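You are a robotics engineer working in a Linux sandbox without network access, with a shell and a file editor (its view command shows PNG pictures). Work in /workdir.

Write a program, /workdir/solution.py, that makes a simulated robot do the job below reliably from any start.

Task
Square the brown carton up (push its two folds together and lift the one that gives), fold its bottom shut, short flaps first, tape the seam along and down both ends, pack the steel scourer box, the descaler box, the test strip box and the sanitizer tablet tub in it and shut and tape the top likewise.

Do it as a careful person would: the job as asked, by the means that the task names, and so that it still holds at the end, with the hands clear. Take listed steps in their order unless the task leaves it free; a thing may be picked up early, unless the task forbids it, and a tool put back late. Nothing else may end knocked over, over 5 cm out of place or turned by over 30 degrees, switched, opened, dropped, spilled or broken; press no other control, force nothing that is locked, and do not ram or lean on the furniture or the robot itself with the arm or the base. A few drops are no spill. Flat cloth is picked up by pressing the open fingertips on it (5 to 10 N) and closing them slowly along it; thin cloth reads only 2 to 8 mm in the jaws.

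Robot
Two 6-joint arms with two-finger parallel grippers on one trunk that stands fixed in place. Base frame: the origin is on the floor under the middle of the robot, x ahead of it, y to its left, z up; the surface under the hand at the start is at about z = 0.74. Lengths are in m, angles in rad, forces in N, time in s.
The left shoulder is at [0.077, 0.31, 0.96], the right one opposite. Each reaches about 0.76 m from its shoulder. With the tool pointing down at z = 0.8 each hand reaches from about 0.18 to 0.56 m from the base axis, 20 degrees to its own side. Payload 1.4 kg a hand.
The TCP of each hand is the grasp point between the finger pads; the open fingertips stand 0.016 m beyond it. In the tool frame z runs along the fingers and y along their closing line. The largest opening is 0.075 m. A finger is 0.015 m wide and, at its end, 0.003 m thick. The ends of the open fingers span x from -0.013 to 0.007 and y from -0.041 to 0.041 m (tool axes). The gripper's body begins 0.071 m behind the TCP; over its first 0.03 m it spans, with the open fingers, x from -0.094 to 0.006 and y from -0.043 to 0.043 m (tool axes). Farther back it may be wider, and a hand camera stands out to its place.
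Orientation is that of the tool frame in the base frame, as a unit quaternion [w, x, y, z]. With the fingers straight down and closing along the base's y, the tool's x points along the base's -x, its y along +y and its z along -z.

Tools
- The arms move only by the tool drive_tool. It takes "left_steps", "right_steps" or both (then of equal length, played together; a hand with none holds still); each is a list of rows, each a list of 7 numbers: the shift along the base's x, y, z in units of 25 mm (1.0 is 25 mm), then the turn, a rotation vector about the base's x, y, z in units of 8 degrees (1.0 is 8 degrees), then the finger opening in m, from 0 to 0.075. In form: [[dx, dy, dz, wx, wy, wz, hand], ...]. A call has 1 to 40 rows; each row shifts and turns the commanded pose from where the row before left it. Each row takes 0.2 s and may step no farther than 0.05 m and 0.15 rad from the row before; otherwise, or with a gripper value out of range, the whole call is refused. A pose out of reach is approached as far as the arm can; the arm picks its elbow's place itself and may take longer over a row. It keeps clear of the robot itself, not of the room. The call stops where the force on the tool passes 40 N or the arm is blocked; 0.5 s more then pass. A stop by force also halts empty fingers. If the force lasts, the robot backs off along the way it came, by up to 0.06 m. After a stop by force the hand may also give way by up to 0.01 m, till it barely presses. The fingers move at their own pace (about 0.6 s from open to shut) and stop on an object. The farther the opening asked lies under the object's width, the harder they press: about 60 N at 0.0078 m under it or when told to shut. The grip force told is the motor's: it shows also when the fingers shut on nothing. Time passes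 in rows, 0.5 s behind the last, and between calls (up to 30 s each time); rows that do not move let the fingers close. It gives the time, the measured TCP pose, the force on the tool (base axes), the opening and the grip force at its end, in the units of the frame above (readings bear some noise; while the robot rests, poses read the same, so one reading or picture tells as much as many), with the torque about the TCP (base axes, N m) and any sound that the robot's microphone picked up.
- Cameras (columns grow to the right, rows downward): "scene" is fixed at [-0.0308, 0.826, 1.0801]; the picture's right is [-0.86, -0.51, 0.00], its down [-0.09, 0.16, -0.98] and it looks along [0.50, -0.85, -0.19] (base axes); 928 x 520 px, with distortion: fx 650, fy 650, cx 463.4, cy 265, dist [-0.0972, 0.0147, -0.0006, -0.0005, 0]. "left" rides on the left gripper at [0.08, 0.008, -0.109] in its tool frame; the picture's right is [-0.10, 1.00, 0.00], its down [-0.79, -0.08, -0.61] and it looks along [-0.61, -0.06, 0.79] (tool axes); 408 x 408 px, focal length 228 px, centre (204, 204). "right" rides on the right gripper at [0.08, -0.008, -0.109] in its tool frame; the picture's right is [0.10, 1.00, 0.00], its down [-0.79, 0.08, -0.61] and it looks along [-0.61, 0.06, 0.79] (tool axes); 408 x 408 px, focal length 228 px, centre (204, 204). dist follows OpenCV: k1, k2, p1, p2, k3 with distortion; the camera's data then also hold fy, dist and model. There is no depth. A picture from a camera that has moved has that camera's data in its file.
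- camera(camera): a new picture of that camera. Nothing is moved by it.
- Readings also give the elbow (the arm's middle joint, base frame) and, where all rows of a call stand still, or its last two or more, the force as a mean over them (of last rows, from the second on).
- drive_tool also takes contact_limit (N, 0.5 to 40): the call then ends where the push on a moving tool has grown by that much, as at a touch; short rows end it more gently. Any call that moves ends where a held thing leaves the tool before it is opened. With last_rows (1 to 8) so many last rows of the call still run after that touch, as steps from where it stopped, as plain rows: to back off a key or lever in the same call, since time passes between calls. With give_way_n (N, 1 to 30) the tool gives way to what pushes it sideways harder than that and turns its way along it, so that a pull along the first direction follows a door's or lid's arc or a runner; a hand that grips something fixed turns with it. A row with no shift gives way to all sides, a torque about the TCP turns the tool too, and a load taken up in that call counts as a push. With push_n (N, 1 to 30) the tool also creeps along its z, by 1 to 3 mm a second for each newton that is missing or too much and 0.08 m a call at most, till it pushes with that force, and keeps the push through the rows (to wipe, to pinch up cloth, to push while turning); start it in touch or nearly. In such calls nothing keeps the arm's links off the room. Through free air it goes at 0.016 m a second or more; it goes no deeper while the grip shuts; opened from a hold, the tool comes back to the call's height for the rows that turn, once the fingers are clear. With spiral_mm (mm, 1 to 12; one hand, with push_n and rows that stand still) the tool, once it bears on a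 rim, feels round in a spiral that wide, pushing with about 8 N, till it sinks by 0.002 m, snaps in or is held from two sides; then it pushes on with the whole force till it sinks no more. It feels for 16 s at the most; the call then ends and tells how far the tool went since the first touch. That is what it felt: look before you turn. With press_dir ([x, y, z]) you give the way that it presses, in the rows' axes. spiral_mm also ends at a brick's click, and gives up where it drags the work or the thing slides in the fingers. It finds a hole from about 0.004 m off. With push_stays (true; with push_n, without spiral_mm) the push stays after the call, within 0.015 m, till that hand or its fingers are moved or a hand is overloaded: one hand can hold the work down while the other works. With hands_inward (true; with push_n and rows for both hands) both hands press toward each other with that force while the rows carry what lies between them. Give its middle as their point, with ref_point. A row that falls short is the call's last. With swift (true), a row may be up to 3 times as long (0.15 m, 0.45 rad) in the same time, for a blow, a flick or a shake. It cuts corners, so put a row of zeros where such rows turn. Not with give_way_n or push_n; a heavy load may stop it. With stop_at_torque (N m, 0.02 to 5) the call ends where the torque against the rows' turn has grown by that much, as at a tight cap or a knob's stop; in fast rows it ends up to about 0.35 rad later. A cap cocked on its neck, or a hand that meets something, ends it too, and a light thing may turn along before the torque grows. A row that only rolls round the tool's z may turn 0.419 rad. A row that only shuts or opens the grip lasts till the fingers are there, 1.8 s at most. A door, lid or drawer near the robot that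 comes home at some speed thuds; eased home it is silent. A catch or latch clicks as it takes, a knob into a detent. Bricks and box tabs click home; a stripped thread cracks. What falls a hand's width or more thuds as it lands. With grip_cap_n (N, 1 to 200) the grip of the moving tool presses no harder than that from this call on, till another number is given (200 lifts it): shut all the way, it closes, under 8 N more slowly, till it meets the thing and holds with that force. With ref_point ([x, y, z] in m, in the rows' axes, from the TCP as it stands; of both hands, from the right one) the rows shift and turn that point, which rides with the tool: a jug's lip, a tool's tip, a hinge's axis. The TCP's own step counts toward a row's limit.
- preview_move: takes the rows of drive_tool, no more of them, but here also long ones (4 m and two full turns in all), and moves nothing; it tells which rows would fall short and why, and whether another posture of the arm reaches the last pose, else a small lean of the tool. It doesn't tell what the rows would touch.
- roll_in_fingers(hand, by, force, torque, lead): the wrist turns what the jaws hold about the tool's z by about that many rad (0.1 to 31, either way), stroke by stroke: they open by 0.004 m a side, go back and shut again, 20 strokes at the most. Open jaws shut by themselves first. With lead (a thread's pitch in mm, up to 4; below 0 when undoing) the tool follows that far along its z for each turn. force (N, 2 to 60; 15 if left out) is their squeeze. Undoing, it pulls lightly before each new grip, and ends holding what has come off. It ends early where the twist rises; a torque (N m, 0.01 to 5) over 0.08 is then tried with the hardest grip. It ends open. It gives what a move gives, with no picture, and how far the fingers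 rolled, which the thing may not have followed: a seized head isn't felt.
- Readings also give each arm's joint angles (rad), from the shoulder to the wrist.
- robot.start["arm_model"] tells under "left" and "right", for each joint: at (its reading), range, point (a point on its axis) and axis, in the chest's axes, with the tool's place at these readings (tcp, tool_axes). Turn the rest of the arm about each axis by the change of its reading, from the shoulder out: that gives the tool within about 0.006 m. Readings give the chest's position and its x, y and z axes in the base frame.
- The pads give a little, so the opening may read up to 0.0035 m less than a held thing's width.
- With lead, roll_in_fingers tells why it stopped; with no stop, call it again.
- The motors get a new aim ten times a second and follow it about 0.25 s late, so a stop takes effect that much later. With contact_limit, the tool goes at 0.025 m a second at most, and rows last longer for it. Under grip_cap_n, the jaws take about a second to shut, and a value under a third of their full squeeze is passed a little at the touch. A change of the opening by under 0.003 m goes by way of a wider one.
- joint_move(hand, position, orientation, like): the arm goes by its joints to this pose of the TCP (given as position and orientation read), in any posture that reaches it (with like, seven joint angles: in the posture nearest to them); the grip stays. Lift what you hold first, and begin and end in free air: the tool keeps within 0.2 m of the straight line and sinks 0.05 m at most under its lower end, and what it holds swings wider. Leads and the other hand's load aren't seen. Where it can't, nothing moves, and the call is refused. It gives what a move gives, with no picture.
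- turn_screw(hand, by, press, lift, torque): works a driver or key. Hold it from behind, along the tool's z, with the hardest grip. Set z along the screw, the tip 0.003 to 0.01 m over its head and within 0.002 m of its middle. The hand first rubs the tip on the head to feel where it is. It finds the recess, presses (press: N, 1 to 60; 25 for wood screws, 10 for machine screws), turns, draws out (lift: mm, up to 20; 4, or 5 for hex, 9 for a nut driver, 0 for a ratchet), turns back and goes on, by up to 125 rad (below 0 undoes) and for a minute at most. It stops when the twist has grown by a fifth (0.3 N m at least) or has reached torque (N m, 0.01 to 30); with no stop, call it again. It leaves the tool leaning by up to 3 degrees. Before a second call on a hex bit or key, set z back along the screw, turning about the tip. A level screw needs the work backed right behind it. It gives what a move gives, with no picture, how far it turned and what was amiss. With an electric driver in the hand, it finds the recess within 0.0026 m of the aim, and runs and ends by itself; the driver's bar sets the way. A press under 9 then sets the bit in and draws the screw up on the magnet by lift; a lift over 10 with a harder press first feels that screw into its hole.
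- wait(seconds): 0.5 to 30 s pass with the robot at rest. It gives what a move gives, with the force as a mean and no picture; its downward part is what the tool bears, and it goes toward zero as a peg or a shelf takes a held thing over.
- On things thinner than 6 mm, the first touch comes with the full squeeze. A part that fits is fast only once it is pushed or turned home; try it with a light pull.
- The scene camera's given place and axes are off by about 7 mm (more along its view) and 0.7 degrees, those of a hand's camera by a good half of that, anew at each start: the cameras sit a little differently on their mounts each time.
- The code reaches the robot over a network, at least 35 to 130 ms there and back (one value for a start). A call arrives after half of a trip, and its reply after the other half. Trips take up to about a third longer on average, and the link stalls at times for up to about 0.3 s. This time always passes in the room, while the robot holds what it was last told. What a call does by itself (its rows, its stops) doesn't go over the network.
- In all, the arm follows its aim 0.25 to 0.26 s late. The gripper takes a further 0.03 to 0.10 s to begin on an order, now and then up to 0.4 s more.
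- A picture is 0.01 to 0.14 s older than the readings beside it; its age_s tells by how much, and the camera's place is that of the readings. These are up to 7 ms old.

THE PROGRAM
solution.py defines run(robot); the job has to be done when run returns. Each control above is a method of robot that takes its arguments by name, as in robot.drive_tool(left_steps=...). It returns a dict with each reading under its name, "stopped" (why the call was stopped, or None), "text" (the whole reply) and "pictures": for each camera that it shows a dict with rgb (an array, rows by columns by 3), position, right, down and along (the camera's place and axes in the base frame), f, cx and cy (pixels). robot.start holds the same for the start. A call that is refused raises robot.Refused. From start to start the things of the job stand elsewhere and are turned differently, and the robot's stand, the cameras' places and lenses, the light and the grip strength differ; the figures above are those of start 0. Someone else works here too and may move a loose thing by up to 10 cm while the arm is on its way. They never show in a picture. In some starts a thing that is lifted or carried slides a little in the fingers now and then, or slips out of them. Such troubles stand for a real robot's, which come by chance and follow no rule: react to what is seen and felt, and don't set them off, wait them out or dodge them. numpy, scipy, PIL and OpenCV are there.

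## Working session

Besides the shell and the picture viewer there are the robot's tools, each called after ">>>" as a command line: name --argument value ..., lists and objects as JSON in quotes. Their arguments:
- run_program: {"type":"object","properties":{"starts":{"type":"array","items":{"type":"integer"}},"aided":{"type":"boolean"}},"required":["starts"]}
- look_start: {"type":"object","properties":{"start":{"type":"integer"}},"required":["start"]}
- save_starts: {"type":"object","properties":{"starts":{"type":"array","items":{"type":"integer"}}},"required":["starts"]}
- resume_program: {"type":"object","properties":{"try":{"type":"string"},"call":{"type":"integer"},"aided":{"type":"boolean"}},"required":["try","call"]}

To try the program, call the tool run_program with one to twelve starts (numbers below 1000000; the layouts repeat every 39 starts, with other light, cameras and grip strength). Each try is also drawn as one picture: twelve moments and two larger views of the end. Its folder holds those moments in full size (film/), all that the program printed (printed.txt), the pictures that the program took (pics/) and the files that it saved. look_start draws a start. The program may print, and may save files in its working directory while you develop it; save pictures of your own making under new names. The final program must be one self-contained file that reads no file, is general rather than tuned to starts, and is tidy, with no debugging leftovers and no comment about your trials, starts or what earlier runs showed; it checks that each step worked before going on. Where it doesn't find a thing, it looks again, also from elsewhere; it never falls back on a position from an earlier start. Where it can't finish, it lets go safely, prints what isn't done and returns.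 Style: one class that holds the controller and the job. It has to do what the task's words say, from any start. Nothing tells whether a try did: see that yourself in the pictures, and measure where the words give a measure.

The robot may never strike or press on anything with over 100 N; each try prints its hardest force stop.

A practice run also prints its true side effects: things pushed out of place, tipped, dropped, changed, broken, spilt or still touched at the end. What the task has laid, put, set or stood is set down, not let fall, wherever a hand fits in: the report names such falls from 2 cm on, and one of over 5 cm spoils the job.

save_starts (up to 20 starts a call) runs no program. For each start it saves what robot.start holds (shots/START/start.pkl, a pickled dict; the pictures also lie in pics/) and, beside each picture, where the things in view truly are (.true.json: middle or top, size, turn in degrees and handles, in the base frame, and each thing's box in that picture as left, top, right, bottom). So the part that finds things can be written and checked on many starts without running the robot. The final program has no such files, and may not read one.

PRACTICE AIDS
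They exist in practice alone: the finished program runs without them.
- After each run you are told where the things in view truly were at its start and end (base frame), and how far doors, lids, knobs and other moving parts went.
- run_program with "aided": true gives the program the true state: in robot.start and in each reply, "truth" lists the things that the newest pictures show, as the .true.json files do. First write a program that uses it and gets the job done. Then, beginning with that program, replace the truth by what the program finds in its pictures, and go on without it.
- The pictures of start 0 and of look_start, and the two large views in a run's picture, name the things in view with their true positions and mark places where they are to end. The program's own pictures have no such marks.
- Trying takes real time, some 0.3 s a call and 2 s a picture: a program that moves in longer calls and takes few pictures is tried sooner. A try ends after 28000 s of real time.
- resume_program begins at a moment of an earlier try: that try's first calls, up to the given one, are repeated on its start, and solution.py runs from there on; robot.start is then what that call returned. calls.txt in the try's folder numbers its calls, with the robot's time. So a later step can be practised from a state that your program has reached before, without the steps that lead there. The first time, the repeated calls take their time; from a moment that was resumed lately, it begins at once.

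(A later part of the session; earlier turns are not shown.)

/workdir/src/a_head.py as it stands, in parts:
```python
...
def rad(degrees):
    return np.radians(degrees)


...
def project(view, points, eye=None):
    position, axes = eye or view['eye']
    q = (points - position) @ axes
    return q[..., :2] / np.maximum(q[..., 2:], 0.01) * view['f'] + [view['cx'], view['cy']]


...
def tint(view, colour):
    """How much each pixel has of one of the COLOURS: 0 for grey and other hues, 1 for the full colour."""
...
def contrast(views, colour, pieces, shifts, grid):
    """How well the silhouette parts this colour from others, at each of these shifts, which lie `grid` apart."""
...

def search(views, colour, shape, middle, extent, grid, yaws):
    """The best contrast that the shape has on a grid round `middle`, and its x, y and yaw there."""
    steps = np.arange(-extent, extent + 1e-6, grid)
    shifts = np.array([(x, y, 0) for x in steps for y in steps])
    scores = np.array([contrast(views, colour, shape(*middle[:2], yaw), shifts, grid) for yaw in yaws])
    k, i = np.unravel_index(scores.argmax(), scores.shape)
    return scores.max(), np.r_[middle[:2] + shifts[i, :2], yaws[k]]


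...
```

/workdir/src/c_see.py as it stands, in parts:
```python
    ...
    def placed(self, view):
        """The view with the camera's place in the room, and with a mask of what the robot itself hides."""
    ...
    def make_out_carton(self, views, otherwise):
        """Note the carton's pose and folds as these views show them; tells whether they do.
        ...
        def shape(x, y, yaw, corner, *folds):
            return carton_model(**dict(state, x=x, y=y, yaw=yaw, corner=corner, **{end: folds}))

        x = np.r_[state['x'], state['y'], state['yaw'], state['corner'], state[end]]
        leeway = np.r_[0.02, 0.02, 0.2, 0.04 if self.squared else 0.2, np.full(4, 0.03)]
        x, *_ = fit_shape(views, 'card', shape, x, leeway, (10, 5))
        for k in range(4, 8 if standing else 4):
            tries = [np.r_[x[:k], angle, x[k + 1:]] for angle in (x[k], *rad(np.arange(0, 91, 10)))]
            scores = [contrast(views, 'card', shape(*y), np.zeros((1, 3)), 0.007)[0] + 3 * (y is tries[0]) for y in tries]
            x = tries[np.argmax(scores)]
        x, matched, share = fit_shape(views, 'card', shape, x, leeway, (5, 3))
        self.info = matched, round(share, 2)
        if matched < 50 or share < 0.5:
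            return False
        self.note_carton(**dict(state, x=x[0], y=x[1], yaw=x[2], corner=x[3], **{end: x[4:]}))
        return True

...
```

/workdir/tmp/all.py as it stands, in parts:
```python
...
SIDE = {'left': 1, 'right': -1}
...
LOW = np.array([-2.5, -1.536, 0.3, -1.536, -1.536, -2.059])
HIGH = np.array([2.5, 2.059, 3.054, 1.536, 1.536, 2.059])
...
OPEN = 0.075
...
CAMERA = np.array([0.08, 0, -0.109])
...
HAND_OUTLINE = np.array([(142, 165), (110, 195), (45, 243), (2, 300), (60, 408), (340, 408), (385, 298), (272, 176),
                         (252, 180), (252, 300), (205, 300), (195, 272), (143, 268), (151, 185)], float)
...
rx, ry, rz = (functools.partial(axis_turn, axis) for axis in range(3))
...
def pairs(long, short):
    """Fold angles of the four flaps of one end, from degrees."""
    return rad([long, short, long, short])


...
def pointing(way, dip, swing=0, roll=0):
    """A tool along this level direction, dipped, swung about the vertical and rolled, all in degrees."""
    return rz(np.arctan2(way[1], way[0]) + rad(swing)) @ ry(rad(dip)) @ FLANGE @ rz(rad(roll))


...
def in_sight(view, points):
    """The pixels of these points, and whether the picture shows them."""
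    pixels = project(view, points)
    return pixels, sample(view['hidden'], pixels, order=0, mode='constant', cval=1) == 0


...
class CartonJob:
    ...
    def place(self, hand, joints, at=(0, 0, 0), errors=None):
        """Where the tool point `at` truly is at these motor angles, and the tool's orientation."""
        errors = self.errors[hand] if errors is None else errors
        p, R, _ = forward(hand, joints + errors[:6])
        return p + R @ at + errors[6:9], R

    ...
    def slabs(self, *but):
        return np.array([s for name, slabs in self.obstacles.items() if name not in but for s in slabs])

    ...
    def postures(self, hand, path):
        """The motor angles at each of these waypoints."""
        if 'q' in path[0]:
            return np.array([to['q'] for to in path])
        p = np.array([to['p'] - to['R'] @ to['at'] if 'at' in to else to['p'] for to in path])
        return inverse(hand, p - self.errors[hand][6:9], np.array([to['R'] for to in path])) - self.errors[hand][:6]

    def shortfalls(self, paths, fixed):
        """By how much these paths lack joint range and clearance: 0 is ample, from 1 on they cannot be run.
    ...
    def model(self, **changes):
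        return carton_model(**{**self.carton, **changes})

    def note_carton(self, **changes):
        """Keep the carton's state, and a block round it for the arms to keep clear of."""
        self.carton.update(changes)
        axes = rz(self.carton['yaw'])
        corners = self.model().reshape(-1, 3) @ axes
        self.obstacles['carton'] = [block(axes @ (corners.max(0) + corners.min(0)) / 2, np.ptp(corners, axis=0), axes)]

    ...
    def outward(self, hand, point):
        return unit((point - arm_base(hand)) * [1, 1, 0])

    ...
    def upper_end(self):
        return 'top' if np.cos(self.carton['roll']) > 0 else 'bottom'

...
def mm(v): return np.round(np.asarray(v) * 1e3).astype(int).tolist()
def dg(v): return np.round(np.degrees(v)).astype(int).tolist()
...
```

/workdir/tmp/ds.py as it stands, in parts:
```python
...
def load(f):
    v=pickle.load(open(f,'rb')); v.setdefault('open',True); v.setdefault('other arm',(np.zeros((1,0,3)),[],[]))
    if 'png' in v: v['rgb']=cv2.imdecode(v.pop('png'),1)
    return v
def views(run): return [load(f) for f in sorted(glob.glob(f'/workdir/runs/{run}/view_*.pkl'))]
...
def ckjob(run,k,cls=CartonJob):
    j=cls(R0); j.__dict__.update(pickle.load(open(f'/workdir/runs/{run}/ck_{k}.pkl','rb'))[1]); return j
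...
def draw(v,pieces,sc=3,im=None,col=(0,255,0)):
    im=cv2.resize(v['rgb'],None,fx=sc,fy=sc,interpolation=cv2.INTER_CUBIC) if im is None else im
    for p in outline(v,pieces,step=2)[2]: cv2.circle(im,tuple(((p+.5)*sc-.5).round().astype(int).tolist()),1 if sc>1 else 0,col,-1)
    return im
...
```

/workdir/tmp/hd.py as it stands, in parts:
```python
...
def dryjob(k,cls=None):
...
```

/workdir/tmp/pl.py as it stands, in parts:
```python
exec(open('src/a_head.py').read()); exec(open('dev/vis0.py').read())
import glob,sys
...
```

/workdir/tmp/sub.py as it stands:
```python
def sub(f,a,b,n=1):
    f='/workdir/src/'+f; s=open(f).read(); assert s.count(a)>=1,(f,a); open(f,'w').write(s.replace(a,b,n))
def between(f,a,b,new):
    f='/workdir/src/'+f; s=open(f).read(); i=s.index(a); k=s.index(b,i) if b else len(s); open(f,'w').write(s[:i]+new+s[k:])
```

View /workdir/tmp/o.png

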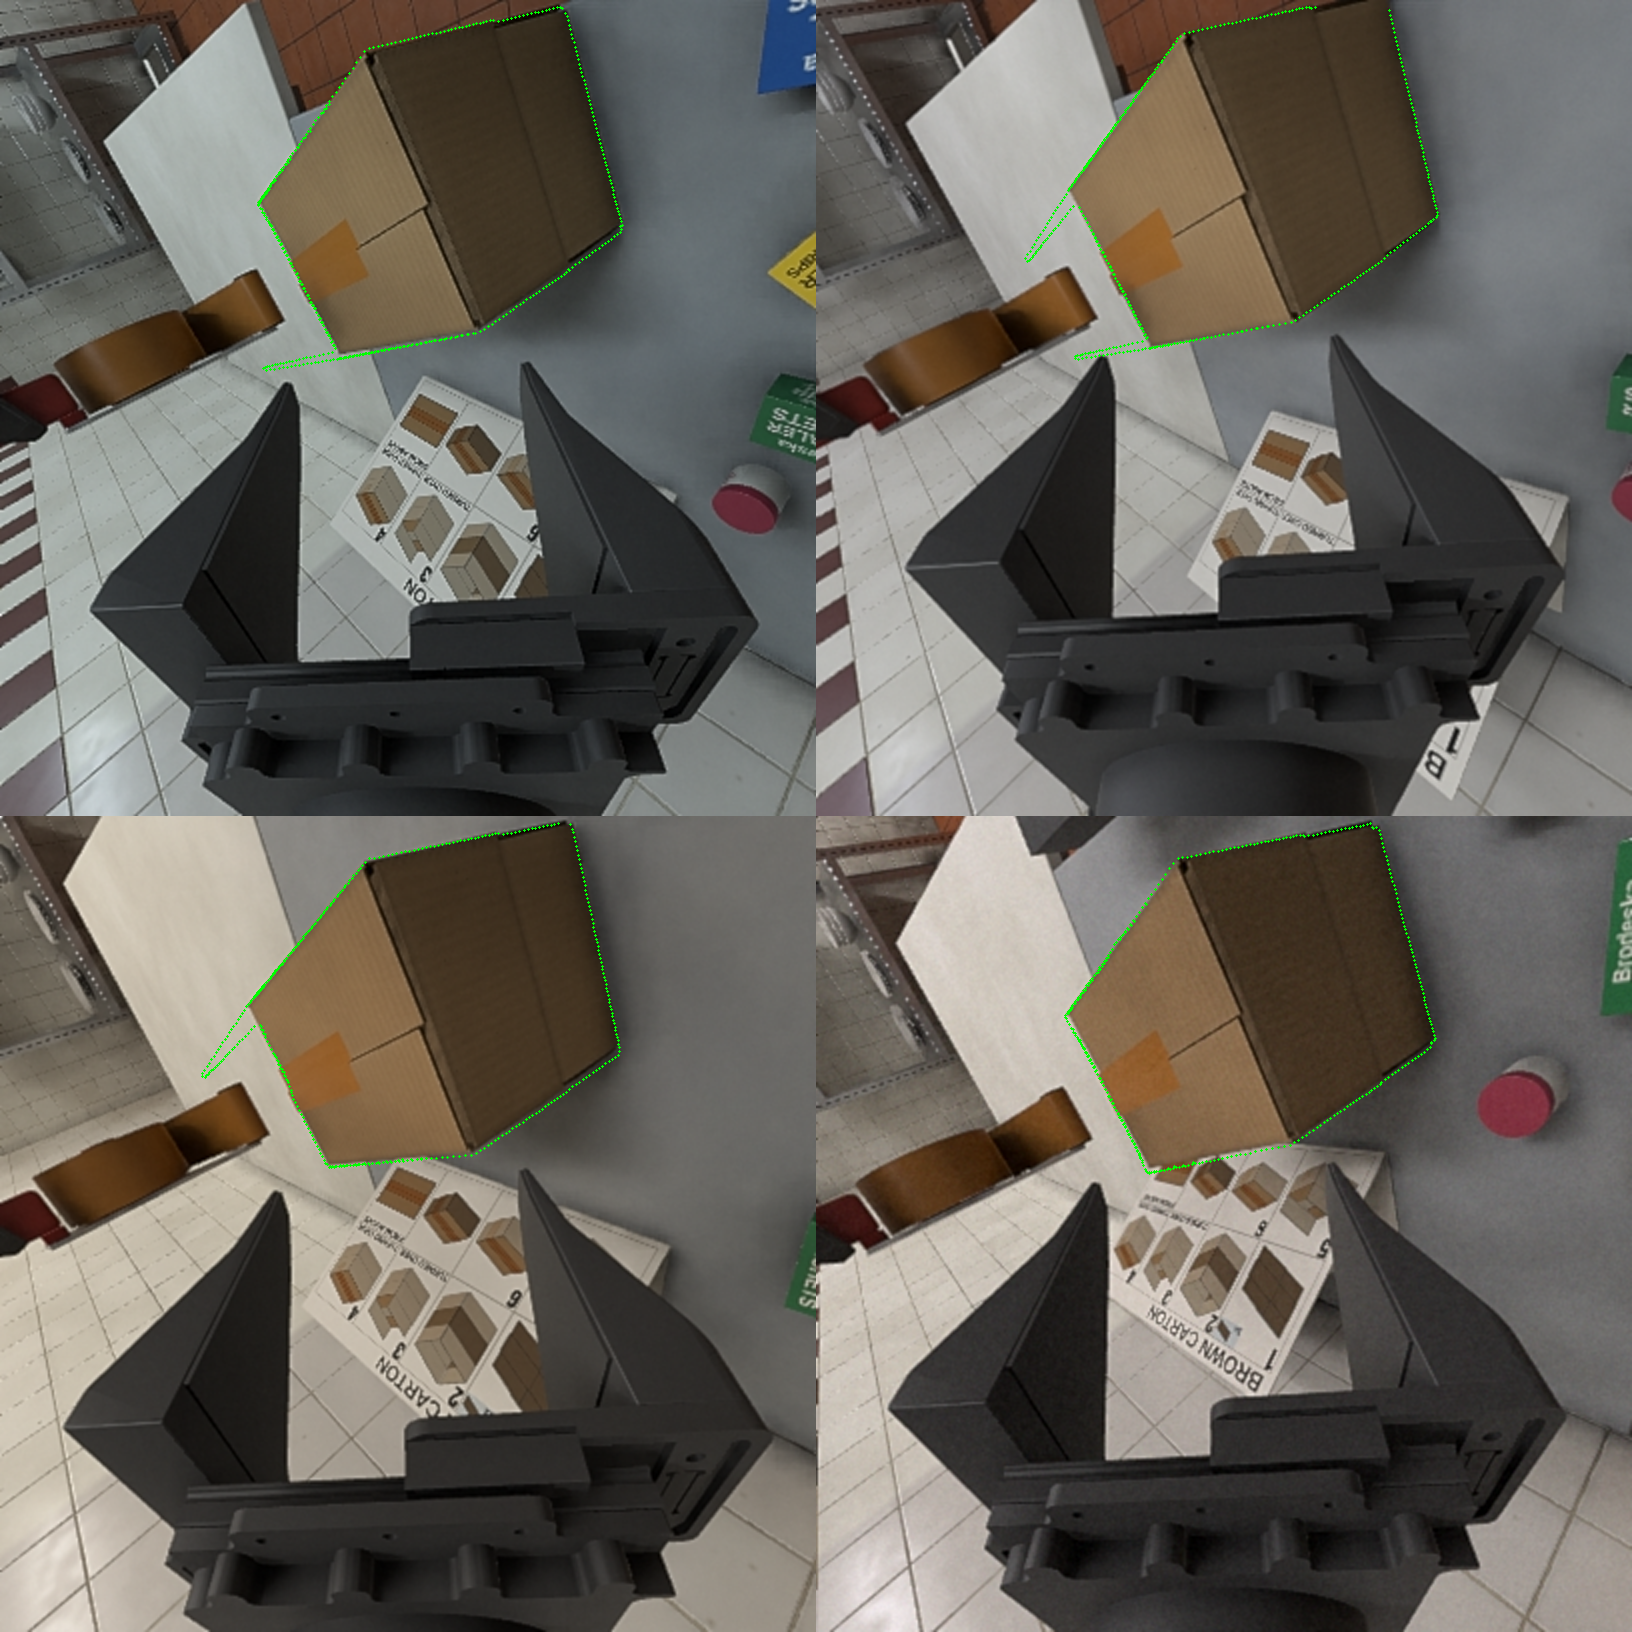

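```bash
cd /workdir; cat > tmp/e1.py <<'E'
exec(open('tmp/sub.py').read())
sub('a_head.py','''def search(views, colour,''','''def coverage(views, colour, pieces):
    """How many pixels of this colour the silhouette covers, less those of other colours."""
    score = 0
    for view in views:
        covered = np.zeros_like(view['hidden'])
        for piece in pieces:
            cv2.fillConvexPoly(covered, cv2.convexHull(np.int32(np.clip(project(view, piece), -3000, 3000) * 16)), 1, 8, 4)
        score += (np.minimum(tint(view, colour) / 0.4, 2) - 1)[covered > view['hidden']].sum()
    return score


def search(views, colour,''')
sub('c_see.py',"contrast(views, 'card', shape(*y), np.zeros((1, 3)), 0.007)[0] + 3 * (y is tries[0])","coverage(views, 'card', shape(*y)) + 100 * (y is tries[0])")
E
python3 tmp/e1.py
cat > tmp/t5.py <<'E'
exec(open('/workdir/tmp/ds.py').read())
import re
for run in sorted(glob.glob('/workdir/runs/064_*')):
    run=run.split('/')[-1]
    if not os.path.exists(f'/workdir/runs/{run}/ck_1.pkl'): continue
    j=ckjob(run,1); V=[v for v in views(run)]; print(run,end=': ')
    for f in sorted(glob.glob(f'/workdir/runs/{run}/true_*.pkl')):
        n=int(f[-8:-4]); T,c,(o,)=pickle.load(open(f,'rb')); W=[v for v in V if n-3<v['n']<n]
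        for v in W: v.pop('gun',0)
        W=[j.placed(v) for v in W]; j.carton=dict(W[0]['carton']); j.squared=not any('corner' in x for x in o)
        if abs(np.cos(j.carton['roll']))<.5: continue
        e=j.upper_end(); was=dg(j.carton[e])
        ok=j.make_out_carton(W,o); g=j.carton
        err=np.degrees(g[e]-np.minimum(c[e],rad(95)))
        if np.abs(err).max()>12 or not ok: print(f'\n   {n} {ok} {len(W)} was',was,'got',dg(g[e]),'true',dg(c[e]),end='')
        else: print('.',end='')
    print()
E
python3 tmp/t5.py
```

```text
064_start0: .
   79 True 2 was [0, 90, 0, 90] got [3, 90, 1, 1] true [0, 99, 0, 99]..
   127 True 1 was [93, 90, 20, 90] got [95, 90, 20, 90] true [90, 102, 90, 102]....
064_start11: .
   89 True 2 was [0, 90, 0, 90] got [0, 90, -1, 0] true [-1, 99, -1, 99]..
   139 True 1 was [30, 90, 20, 90] got [90, 90, 20, 90] true [90, 101, 90, 101].
   162 True 1 was [30, 90, 20, 90] got [92, 90, 20, 90] true [90, 101, 90, 101]..
064_start13: 
064_start16: .
   81 True 2 was [0, 90, 0, 90] got [0, 90, -2, -2] true [-1, 96, -1, 96]
   101 True 2 was [50, 90, 50, 90] got [54, 90, 55, -1] true [52, 95, 52, 95]......
064_start19: 
064_start2: ..
   102 False 2 was [50, 90, 50, 90] got [50, 90, 50, 90] true [53, 99, 53, 99].
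   152 True 2 was [93, 90, 94, 82] got [95, 90, 96, -1] true [91, 99, 91, 99].
   164 False 2 was [96, 90, 92, 91] got [96, 90, 92, 91] true [90, 99, 90, 99].
   187 True 1 was [98, 91, 10, 91] got [98, 91, 10, 91] true [90, 99, 90, 99].
   210 True 1 was [93, 90, 10, 90] got [94, 90, 10, 90] true [90, 99, 90, 99].
   233 True 1 was [94, 90, 10, 90] got [95, 90, 10, 90] true [90, 99, 90, 99]
064_start25: 
   71 False 2 was [0, 0, 0, 0] got [0, 0, 0, 0] true [-2, 0, -2, 0]
   75 False 2 was [0, 0, 0, 0] got [0, 0, 0, 0] true [-2, 0, -2, 0]
064_start29: 
   69 False 2 was [0, 0, 0, 0] got [0, 0, 0, 0] true [-6, -1, -6, -1]..
   112 False 2 was [0, 0, -9, 4] got [0, 0, -9, 4] true [17, -1, 17, -1]
   116 False 2 was [0, 0, -9, 4] got [0, 0, -9, 4] true [17, -1, 17, -1]
064_start32: 
064_start37: ....
   138 False 2 was [50, 90, 50, 90] got [50, 90, 50, 90] true [-4, -1, -4, -1]
064_start5: ...
   97 True 2 was [0, 90, 0, 90] got [-1, 90, -7, 10] true [-6, 110, -6, 110]...
064_start8: 
```

```bash
cd /workdir; cat > tmp/v1.py <<'E'
exec(open('/workdir/tmp/ds.py').read())
ims=[]
for a in sys.argv[1:]:
    run,n=a.split(':'); n=int(n)
    j=ckjob(run,1); W=[load(f) for k in (2,1) if os.path.exists(f:=f'runs/{run}/view_{n-k:04d}.pkl')]; W=[j.placed(v) for v in W]
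    T,c,(o,)=pickle.load(open(f'runs/{run}/true_{n:04d}.pkl','rb'))
    j.carton=dict(W[0]['carton']); j.squared=not any('corner' in x for x in o)
    print(a,j.make_out_carton(W,o),j.info)
    for v in W:
        ims.append(draw(v,j.model(),1)); ims.append(np.uint8(np.dstack([tint(v,'card')*200*(1-v['hidden'])]*3)))
ims+= [0*ims[0]]*(-len(ims)%4)
cv2.imwrite('tmp/o.png',np.vstack([np.hstack(ims[k:k+4]) for k in range(0,len(ims),4)])[...,::-1])
E
python3 tmp/v1.py 064_start0:79 064_start2:102 064_start2:164 064_start16:101
```

```text
064_start0:79 True (np.int64(215), np.float64(0.59))
064_start2:102 False (np.int64(175), np.float64(0.49))
064_start2:164 False (np.int64(151), np.float64(0.45))
064_start16:101 True (np.int64(188), np.float64(0.52))
```

View /workdir/tmp/o.png

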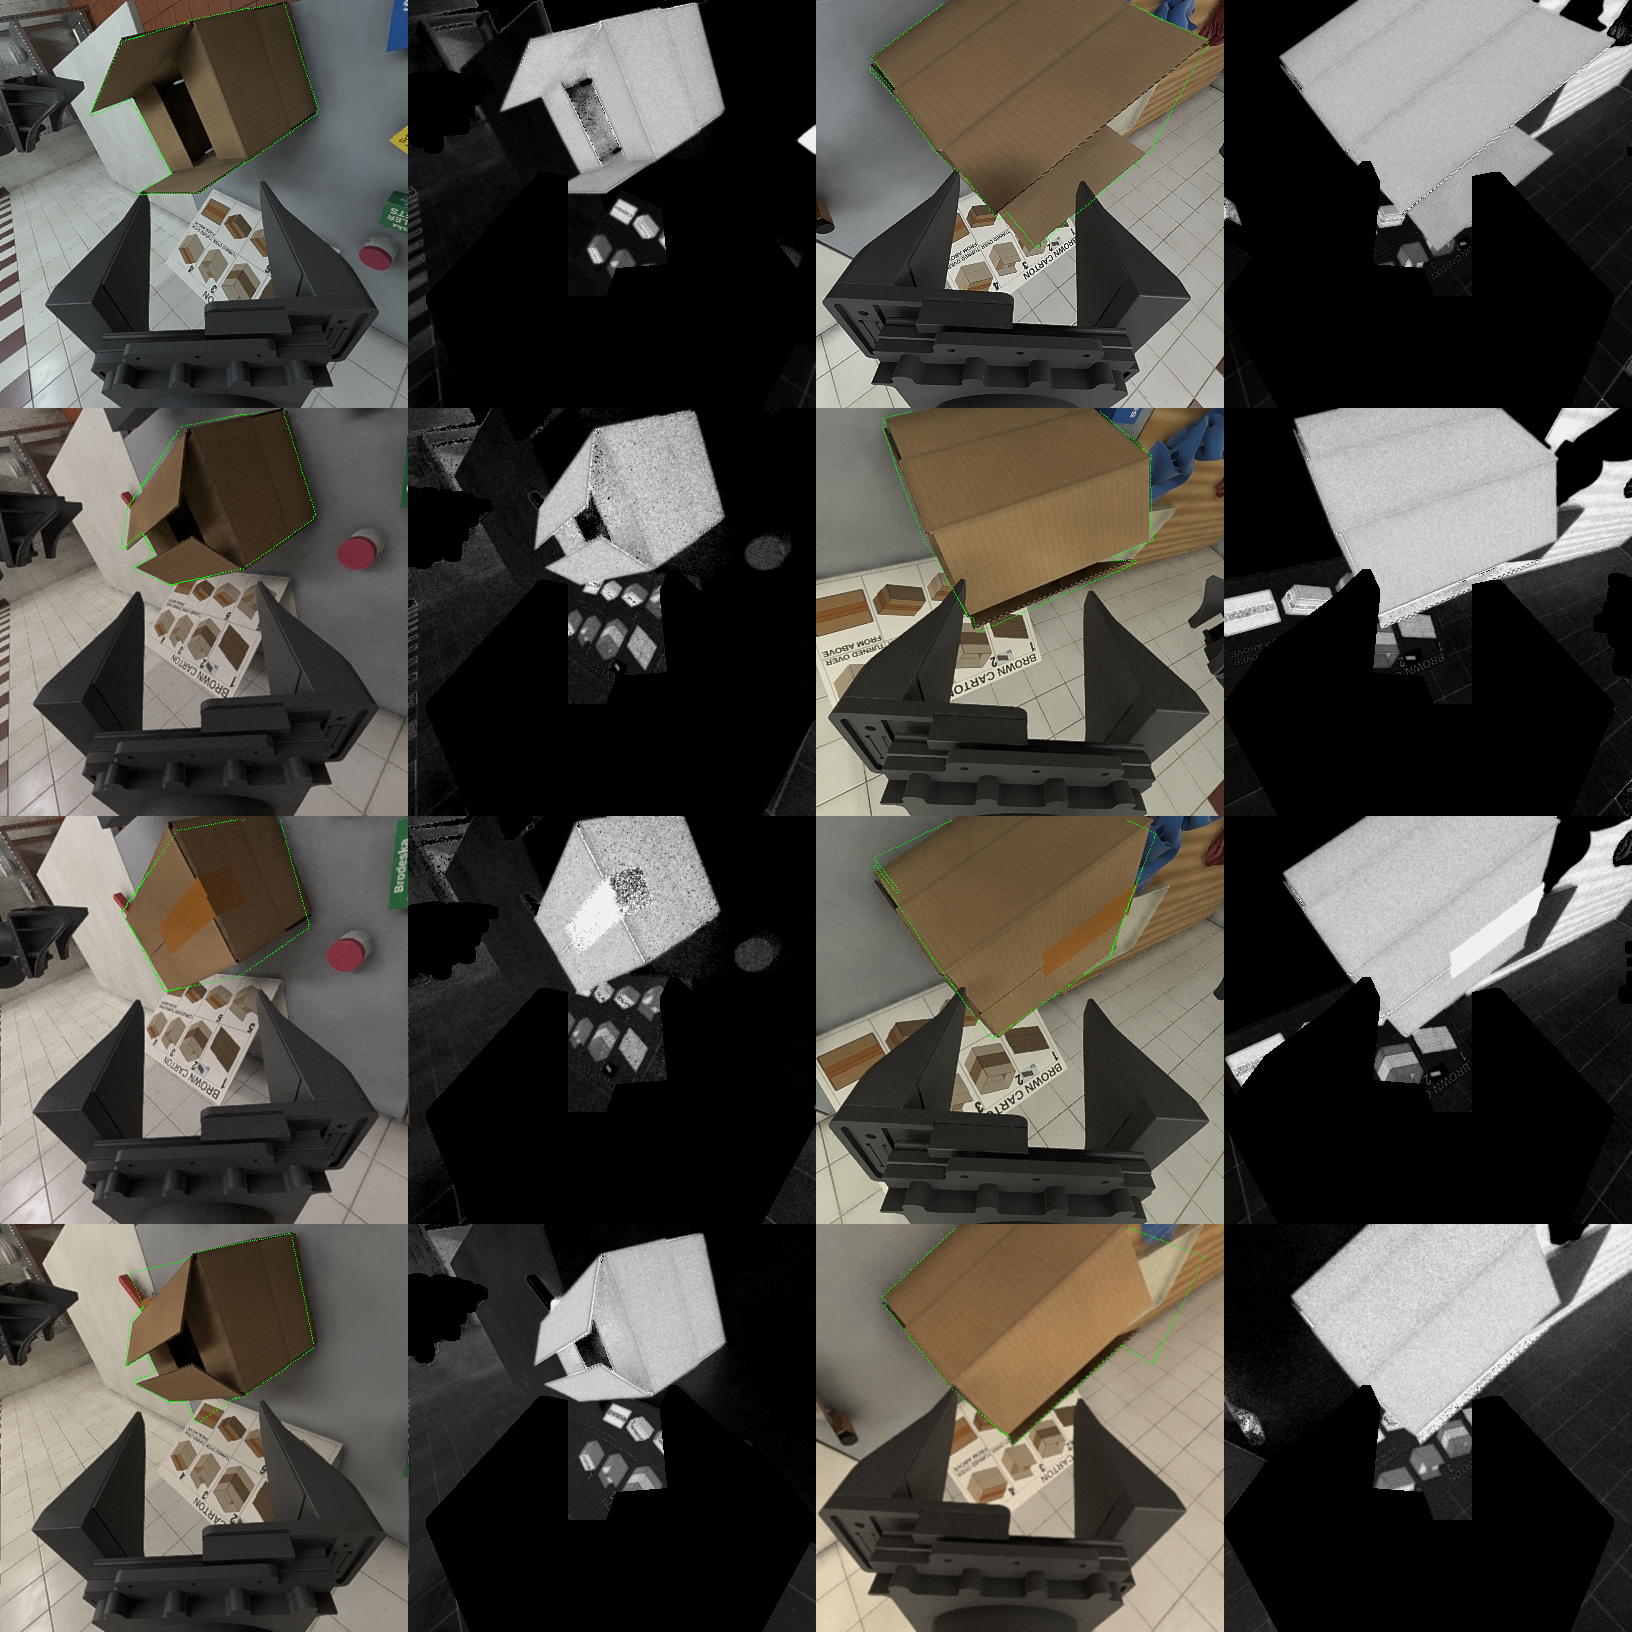

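```bash
cd /workdir; cat src/b_plan.py; cat src/b_ctl.py
```

```text
    # ------------------------------------------------------------------ planning

    def slabs(self, *but):
        return np.array([s for name, slabs in self.obstacles.items() if name not in but for s in slabs])

    def balls(self, hand, joints, openings):
        centres, radii, keep = arm_balls(hand, joints + self.errors[hand][:6], openings, self.held[hand])
        return centres + self.errors[hand][6:9], radii, keep

    def postures(self, hand, path):
        """The motor angles at each of these waypoints."""
        if 'q' in path[0]:
            return np.array([to['q'] for to in path])
        p = np.array([to['p'] - to['R'] @ to['at'] if 'at' in to else to['p'] for to in path])
        return inverse(hand, p - self.errors[hand][6:9], np.array([to['R'] for to in path])) - self.errors[hand][:6]

    def shortfalls(self, paths, fixed):
        """By how much these paths lack joint range and clearance: 0 is ample, from 1 on they cannot be run.

        The robot stops short of its platform and its own arms by its readings, so those gaps count without their errors.
        A waypoint's `avoid` holds blocks that stand there at that moment only, `spare` a gap for the fingertips too.
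        """
        lacks, balls = {}, {h: self.balls(h, self.aim[h][None], [self.opening[h]]) for h in SIDE if h not in paths}
        for hand, path in paths.items():
            a = self.postures(hand, path)
            centres, radii, keep = balls[hand] = self.balls(hand, a, [to.get('w', self.opening[hand]) for to in path])
            room, wanted = gaps(centres, fixed), np.maximum(keep, [[to.get('spare', -1)] for to in path])
            if 'avoid' in path[0]:
                blocks = [to.get('avoid', path[0]['avoid']) for to in path]
                room = np.minimum(room, gaps(centres, np.array([np.resize(b, (max(map(len, blocks)), 8, 3)) for b in blocks])))
            p, _, (shoulder, elbow, *_) = forward(hand, a)
            as_read = centres - (self.place(hand, a)[0] - p)[:, None]
            own = np.stack([shoulder + f * (elbow - shoulder) for f in np.linspace(0, 1, 7)] + [shoulder - 0.05 * UP, shoulder - 0.1 * UP], 1)
            lacks[hand, 'joints'] = np.c_[np.maximum(LOW + 0.16 - a, a + 0.16 - HIGH) / 0.15, (0.8 - a[:, 2]) / 0.4]
            lacks[hand, 'things'] = (wanted + radii - room) / np.maximum(wanted, 0.008)
            lacks[hand, 'platform'] = (0.027 + radii - gaps(as_read, PLATFORM)) / 0.015
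            lacks[hand, 'own arm'] = (0.09 - (distances(as_read, own).min(2) - radii)[:, :len(TOOL_BALLS)].min(1)) / 0.028
            lacks[hand, 'jumps'] = np.abs(np.diff(a, axis=0)) - (9 if 'apart' in path[0] else 1.2)
        (left, left_radii, _), (right, right_radii, _) = balls['left'], balls['right']
        lacks['other arm'] = 1 - ((distances(left, right) - right_radii).min(2) - left_radii) / 0.025
        self.lacks = lacks
        return np.maximum(np.concatenate([lack.ravel() for lack in lacks.values()]), 0)

    def choose(self, plan, usual, spread, but=(), tries=6):
        """The parameters near the usual ones for which `plan` gives paths with ample room, and their worst shortfall."""
        fixed, usual, spread = self.slabs(*but), np.asarray(usual, float), np.asarray(spread, float)
        random, best = np.random.default_rng(0), None
        for k in range(tries):
            fit = least_squares(lambda x: np.r_[self.shortfalls(plan(*(usual + spread * x)), fixed), 0.3 * x],
                                random.uniform(-1.8, 1.8, len(usual)) * (k > 0), bounds=(-2, 2), max_nfev=25, ftol=0.003)
            best = fit if best is None or fit.cost < best.cost else best
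            worst = best.fun[:-len(usual)].max()
            if worst < 0.5:
                break
        return usual + spread * best.x, worst

    def planned(self, plan, usual, spread, but=()):
        x, worst = self.choose(plan, usual, spread, but)
        if worst > 1:
            raise Failed('there is no room for the arms')
        return plan(*x)

    def free_spot(self, size, usual, spread):
        """A pose near the usual one at which a footprint of this size is on the table, clear of other things and of the gun's own place."""
        things = self.slabs('table', 'carton')
        home = gun_slabs(*self.gun_home)
        rim = np.array([(a, b, 0) for a in np.linspace(-1, 1, 9) for b in np.linspace(-1, 1, 9) if 1 in (abs(a), abs(b))]) * [*size, 0] / 2

        def misfit(x):
            spot = usual + spread * x
            points = rim @ rz(spot[2]).T + [spot[0], spot[1], TABLE + 0.02]
            lacks = np.r_[(0.025 - gaps(points, things)) / 0.005, (self.edge + 0.11 - spot[0]) / 0.01, -gaps(points, home) / 0.015 * self.squared]
            return np.r_[np.maximum(lacks, 0), x]

        return usual + spread * least_squares(misfit, np.zeros(3)).x

    def approach(self, paths):
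        self.travel(**{hand: path[0] for hand, path in paths.items()})

    def travel(self, **goals):
        """Bring the hands through free air to these waypoints, round whatever stands between."""
        ends = {h: self.postures(h, [to])[0] for h, to in goals.items()}
        widths = {h: to.get('w', self.opening[h]) for h, to in goals.items()}

        def plan(*x):
            paths = {}
            for (hand, end), bends in zip(ends.items(), np.reshape(x, (-1, 2, 6))):
                f = np.linspace(0, 1, 13)[1:, None]
                way = self.aim[hand] + f * (end - self.aim[hand]) + np.sin(np.pi * f * [1, 2]) @ bends
                paths[hand] = [dict(q=q, w=np.interp(t, [0.3, 0.7], [self.opening[hand], widths[hand]]), spare=min(0.025, 0.15 * min(t, 1 - t)))
                               for q, t in zip(way, f[:, 0])]
            return paths

        self.move(step=0.04, **self.planned(plan, np.zeros(12 * len(goals)), np.full(12 * len(goals), 0.4)))
class CartonJob:
    """Controller of both arms, perception and the steps of the job."""

    def __init__(self, robot):
        self.robot = robot
        self.reply = robot.start
        self.errors = {h: np.zeros(15) for h in SIDE}
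        self.first_joints = {h: self.read_joints(h) for h in SIDE}
        self.opening = {h: OPEN for h in SIDE}
        self.payload = {h: (0.0, np.zeros(3)) for h in SIDE}
        self.held = {h: np.zeros((0, 4)) for h in SIDE}
        self.obstacles = {'table': [block([0.5, 0, TABLE - 0.1], [3, 3, 0.2])], 'platform': PLATFORM}
        self.carton, self.items, self.unpacked, self.squared = {}, {}, list(ITEMS), False
        self.rips, self.notch_height = 0, 0.013
        self.edge = self.gun = self.gun_home = self.gun_stand = self.grasp = None
        self.command, self.aim, self.lag, self.wrench = {}, {}, {}, {}
        for hand in SIDE:
            self.take_command(hand)

    # ------------------------------------------------------------------ arm control

    def read_joints(self, hand):
        q, s = self.reply[hand + '_joint angles'], -SIDE[hand]
        return np.array([s * q[0], q[1], q[3], q[4], -s * (q[5] - np.pi / 2), s * q[6]])

    def place(self, hand, joints, at=(0, 0, 0), errors=None):
        """Where the tool point `at` truly is at these motor angles, and the tool's orientation."""
        errors = self.errors[hand] if errors is None else errors
        p, R, _ = forward(hand, joints + errors[:6])
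        return p + R @ at + errors[6:9], R

    def pose(self, hand, at=(0, 0, 0)):
        return self.place(hand, self.read_joints(hand), at)

    def aimed(self, hand, at=(0, 0, 0)):
        return self.place(hand, self.aim[hand], at)

    def take_command(self, hand):
        """Take the pose in which the hand stands as the robot's command."""
        w, x, y, z = self.reply[hand + '_orientation']
        self.command[hand] = np.array(self.reply[hand + '_position']), Rotation.from_quat([x, y, z, w]).as_matrix()
        self.aim[hand] = self.read_joints(hand)
        self.lag[hand], self.wrench[hand] = np.zeros(6), np.zeros(6)

    def stay(self, hand):
        """After a move that was cut short, tell the robot anew to hold the hand where it is."""
        self.take_command(hand)
        with contextlib.suppress(self.robot.Refused):
            self.reply = self.robot.joint_move(hand=hand, position=self.reply[hand + '_position'], orientation=self.reply[hand + '_orientation'],
                                               like=self.reply[hand + '_joint angles'])

    def solve(self, hand, p, R, at=(0, 0, 0)):
        """Motor angles that put the tool point `at` at this pose, or just short of it, and their distance from the limits."""
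        a = inverse(hand, np.asarray(p) - R @ at - self.errors[hand][6:9], R) - self.errors[hand][:6]
        a += np.clip(LOW[2] + 0.1 - a[2], 0, 0.5) * np.array([0, -0.5, 1, -0.5, 0, 0])
        return a, min((a - LOW).min(), (HIGH - a).min())

    def move(self, step=0.03, rows=1, **paths):
        """Drive one or both hands through waypoints, both in time with each other.

        A waypoint is a dict with any of p (place of the tool point `at`), R, w (opening) and F (force
        to exert there), or with q for motor angles; what is left out stays as it is.
        """
        paths = {h: path if isinstance(path, list) else [path] for h, path in paths.items()}
        now = {h: (self.aim[h], self.opening[h], self.wrench[h]) for h in paths}
        samples = {h: [] for h in paths}
        for k in range(max(map(len, paths.values()))):
            legs = {h: self.leg(h, now[h], path[k] if k < len(path) else {}, step) for h, path in paths.items()}
            count = max(rows, *(n for n, _ in legs.values()))
            for h, (_, along) in legs.items():
                samples[h] += [along((i + 1) / count) for i in range(count)]
                now[h] = samples[h][-1]
        self.play(samples)

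    def leg(self, hand, start, to, step):
        """The number of rows that one leg of a path needs, and its state as a function of progress."""
        a0, opening, wrench0 = start
        at = np.asarray(to.get('at', (0, 0, 0)), float)
        p0, R0 = self.place(hand, a0, at)
        p1, R1 = np.asarray(to.get('p', p0), float), to.get('R', R0)
        spin = turn_vector(R1 @ R0.T)
        wrench1 = wrench0
        if 'F' in to:
            wrench1 = np.r_[to['F'], np.cross(R1 @ at, to['F'])]
        if 'q' in to:
            need = np.abs((to['q'] - a0) * [1.3, 1.3, 1.3, 1, 1, 0.8]).max() / min(0.1, 3 * step)
        else:
            need = max(np.linalg.norm(p1 - p0) / step, np.linalg.norm(spin) / min(0.1, 5 * step))

        def along(f):
            if 'q' in to:
                a = a0 + f * (to['q'] - a0)
            else:
                a, margin = self.solve(hand, p0 + f * (p1 - p0), turn(f * spin) @ R0, at)
                if margin < -0.03:
                    raise Failed(f'the {hand} arm cannot reach {np.round(p1, 3)}')
            return a, float(to.get('w', opening)), wrench0 + f * (wrench1 - wrench0)

        return int(np.ceil(need + np.linalg.norm(wrench1[:3] - wrench0[:3]) / 2.5 - 1e-6)), along

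    def play(self, samples):
        """Send the samples as rows. The command leads by what friction, payload and pressing take."""
        rows = {h: [] for h in samples}
        for step in zip(*samples.values()):
            targets = {}
            for hand, (a, opening, wrench) in zip(samples, step):
                change = a - self.aim[hand]
                wanted = np.sign(change) * friction(a) - self.lag[hand]
                self.lag[hand] += np.clip(wanted, -3 * np.abs(change), 3 * np.abs(change))
                self.aim[hand], self.opening[hand], self.wrench[hand] = a, opening, wrench
                weight, centre = self.payload[hand]
                torque = jacobian(hand, a, np.zeros(3)).T @ wrench + jacobian(hand, a, centre)[2] * weight
                lead = self.lag[hand] + torque / STIFFNESS
                lead /= max(1, np.linalg.norm(forward(hand, a + lead)[0] - forward(hand, a)[0]) / 0.085)
                p, R, _ = forward(hand, np.clip(a + lead, LOW + 0.01, HIGH - 0.01))
                targets[hand] = p - self.command[hand][0], turn_vector(R @ self.command[hand][1].T)
                self.command[hand] = p, R
            parts = int(max(max(np.linalg.norm(d) / 0.049, np.linalg.norm(t) / 0.148) for d, t in targets.values())) + 1
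            for hand, (d, t) in targets.items():
                rows[hand] += [[*(d / parts / 0.025).tolist(), *(t / parts / rad(8)).tolist(), self.opening[hand]]] * parts
        for k in range(0, max(map(len, rows.values())), 40):
            self.reply = self.robot.drive_tool(**{h + '_steps': r[k:k + 40] for h, r in rows.items()})
            self.rips += len(re.findall(r'\brip\b', self.reply['text']))
            if self.reply['stopped'] or 'out of reach' in self.reply['text']:
                why = self.reply['stopped'] or 'out of reach'
                for hand in SIDE:
                    self.stay(hand)
                raise Failed(f'a move was stopped ({why})')

    def settle(self, *hands, within=0.001, tries=5):
        """Take out what friction leaves of the position error of hands that touch nothing."""
        for _ in range(tries):
            off = [h for h in hands if np.linalg.norm(self.pose(h, TIP)[0] - self.aimed(h, TIP)[0]) > within]
            if not off:
                break
            for hand in off:
                error = self.aim[hand] - self.read_joints(hand)
                way = np.sign(error)
                lag = way * np.maximum(way * (self.lag[hand] + error), 0.75 * friction(self.aim[hand]))
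                self.lag[hand] = np.where(np.abs(error) * LEVER > within / 2, np.clip(lag, -0.08, 0.08), self.lag[hand])
            self.move(**{hand: {} for hand in off})

    def follow(self, paths, first=0, last=None, step=0.015):
        self.move(step, **{hand: path[first:last] for hand, path in paths.items()})

    def push(self, paths, first=0, last=None, within=0.005, most=4):
        """Follow waypoints against a resistance along their `way`, harder or softer where a hand trails or leads; tells whether they got through."""
        extra = dict.fromkeys(paths, 0.0)
        for ways in list(zip(*paths.values()))[first:last]:
            for _ in range(3):
                self.move(0.012, **{h: dict(to, F=to['F'] + extra[h] * to['way']) for h, to in zip(paths, ways)})
                behind = {h: (to['p'] - self.pose(h, to['at'])[0]) @ to['way'] for h, to in zip(paths, ways)}
                for hand, to in zip(paths, ways):
                    give = to['way'] @ jacobian(hand, self.aim[hand], to['at'])[:3]
                    extra[hand] = np.clip(extra[hand] + 0.7 * behind[hand] / (give / STIFFNESS @ give), -most / 2, most)
                if max(behind.values()) < within:
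                    break
            if max(behind.values()) > 3 * within:
                return False
        return True

    def grips(self, hand):
        return self.reply[hand + '_width'] > self.opening[hand] + 0.0012

    def unload(self, hand):
        self.payload[hand], self.held[hand] = (0.0, np.zeros(3)), np.zeros((0, 4))

    def withdraw(self):
        """Ease off, and raise the hands from whatever they touch."""
        for hand in SIDE:
            if not self.grips(hand):
                self.unload(hand)
        with contextlib.suppress(Failed):
            self.move(**{hand: dict(F=np.zeros(3)) for hand in SIDE})
        for hand in SIDE:
            self.stay(hand)
            p, R = self.aimed(hand)
            if p[2] < TABLE + 0.24:
                a, margin = self.solve(hand, p + 0.09 * UP - 0.015 * R[:, 2], R)
                with contextlib.suppress(Failed):
                    self.move(0.015, **{hand: dict(q=a if margin > 0 else self.aim[hand] - [0, 0.22, 0, 0, 0, 0])})
```

```bash
cd /workdir; cat > tmp/v2.py <<'E'
exec(open('/workdir/tmp/ds.py').read())
j=dryjob(0); j.squared=True
j.note_carton(x=.39,y=-.2,yaw=-1.3,roll=-np.pi,corner=rad(90),bottom=pairs(0,0))
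hand=sys.argv[1]
v0=load('runs/064_start0/view_0077.pkl' if hand=='left' else 'runs/064_start0/view_0078.pkl'); assert v0['hand']==hand
j.errors={h:np.zeros(15) for h in SIDE}
hid=cv2.dilate(cv2.fillPoly(np.zeros((408,408),np.uint8),[np.int32(HAND_OUTLINE if hand=='right' else HAND_OUTLINE*[-1,1]+[407,0])],1),np.ones((9,9),np.uint8))
target=j.model().mean((0,1)); fixed=j.slabs(); res=[]
pts=j.model().reshape(-1,3)
for d in (.3,.34,.38,.42,.46):
  for dip in range(10,85,10):
    for swing in range(-90,121,15):
      for roll in range(-100,101,20):
        for up in (15,):
          R=pointing(j.outward(hand,target),dip,swing,roll)@ry(rad(up)); to=dict(p=target,R=R,w=OPEN,spare=.04,at=CAMERA+d*ry(rad(-up))[:,2])
          a=j.postures(hand,[to])[0]
          if (a<LOW+.1).any() or (a>HIGH-.1).any(): continue
          p,Rr=j.place(hand,a); v=dict(v0,hidden=hid); v['eye']=p+Rr@v0['mount'][0],Rr@v0['mount'][1]
          sh=in_sight(v,pts)[1].mean()
          if sh<.75: continue
          w=j.shortfalls({hand:[to]},fixed).max()
          if w<.6: res.append((round(sh,2),d,dip,swing,roll,round(w,2),mm(v['eye'][0]),dg(a)))
res.sort(reverse=True)
for r in res[:30]: print(*r)
print(len(res))
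E
python3 tmp/v2.py right; python3 - <<'E'
exec(open('/workdir/tmp/ds.py').read())
for f in ('064_start0/view_0078','064_start2/view_0101','064_start16/view_0100','064_start0/view_0077'):
    v=load(f'/workdir/runs/{f}.pkl'); print(v['hand'],mm(v['eye'][0]),dg(v['joints']))
E
```

```text
0.88 0.42 40 0 0 0.31 [83, -299, 1152] [17, -38, 102, 82, 0, 0]
0.88 0.38 50 -15 20 0.28 [143, -213, 1172] [16, -20, 93, 81, -1, 32]
0.88 0.34 50 0 -20 0.16 [183, -269, 1144] [29, -16, 97, 74, -10, -8]
0.88 0.34 50 -15 20 0.04 [169, -213, 1142] [14, -19, 100, 73, 0, 31]
0.88 0.34 40 30 0 0.48 [215, -395, 1101] [-11, -18, 104, 74, 29, -53]
0.88 0.34 30 15 40 0.31 [139, -361, 1049] [-36, -21, 120, 70, 48, -29]
0.86 0.38 60 30 -80 0.0 [264, -337, 1215] [28, -35, 107, 77, -6, -96]
0.85 0.34 50 30 0 0.19 [244, -364, 1143] [1, -8, 89, 80, 18, -43]
0.84 0.34 50 -30 0 0.19 [175, -156, 1143] [33, -8, 89, 80, -18, 43]
0.83 0.42 40 15 -20 0.36 [120, -375, 1154] [2, -40, 104, 82, 12, -44]
0.83 0.42 40 -15 20 0.36 [66, -216, 1151] [32, -40, 104, 82, -12, 44]
0.83 0.38 50 15 -20 0.28 [186, -334, 1175] [18, -20, 93, 81, 1, -32]
0.83 0.38 40 15 0 0.0 [145, -359, 1127] [-7, -31, 105, 77, 21, -33]
0.83 0.38 40 15 -20 0.0 [146, -359, 1128] [10, -38, 111, 72, 8, -37]
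0.83 0.38 40 0 40 0.11 [109, -290, 1124] [-23, -33, 112, 76, 32, 3]
0.83 0.38 40 0 0 0.0 [112, -291, 1127] [17, -36, 108, 73, 0, 0]
0.83 0.38 40 0 -20 0.0 [113, -290, 1128] [38, -35, 109, 74, -17, -1]
0.83 0.38 40 -15 20 0.0 [97, -215, 1125] [24, -38, 111, 72, -8, 37]
0.83 0.38 40 -30 20 0.05 [103, -139, 1125] [48, -29, 106, 79, -28, 72]
0.83 0.38 30 15 -20 0.0 [113, -379, 1074] [-11, -55, 126, 69, 25, -51]
0.83 0.38 30 -15 20 0.0 [59, -216, 1070] [44, -55, 126, 69, -25, 51]
0.83 0.34 50 15 40 0.54 [203, -321, 1141] [-13, -6, 92, 80, 27, -5]
0.83 0.34 40 15 40 0.24 [168, -343, 1098] [-24, -16, 108, 73, 37, -15]
0.83 0.34 40 15 -20 0.17 [172, -342, 1102] [14, -35, 117, 63, 5, -34]
0.83 0.34 40 0 40 0.0 [138, -281, 1098] [-16, -32, 118, 65, 28, 10]
0.83 0.34 40 0 -20 0.03 [142, -281, 1102] [34, -32, 115, 64, -15, -5]
0.83 0.34 40 -15 20 0.14 [127, -214, 1099] [19, -35, 117, 63, -5, 34]
0.83 0.34 40 -30 20 0.27 [133, -146, 1099] [38, -29, 113, 68, -24, 63]
0.83 0.34 40 -30 0 0.48 [134, -146, 1101] [45, -18, 104, 74, -29, 53]
0.83 0.34 30 15 -20 0.0 [143, -361, 1054] [4, -52, 131, 57, 15, -39]
93
right [194, -367, 1099] [-30, -4, 101, 80, 40, -21]
right [164, -353, 1101] [-24, -16, 105, 80, 36, -26]
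right [195, -381, 1102] [-37, -2, 99, 79, 45, -18]
left [317, 152, 1148] [-21, 29, 55, 78, -43, -20]
```

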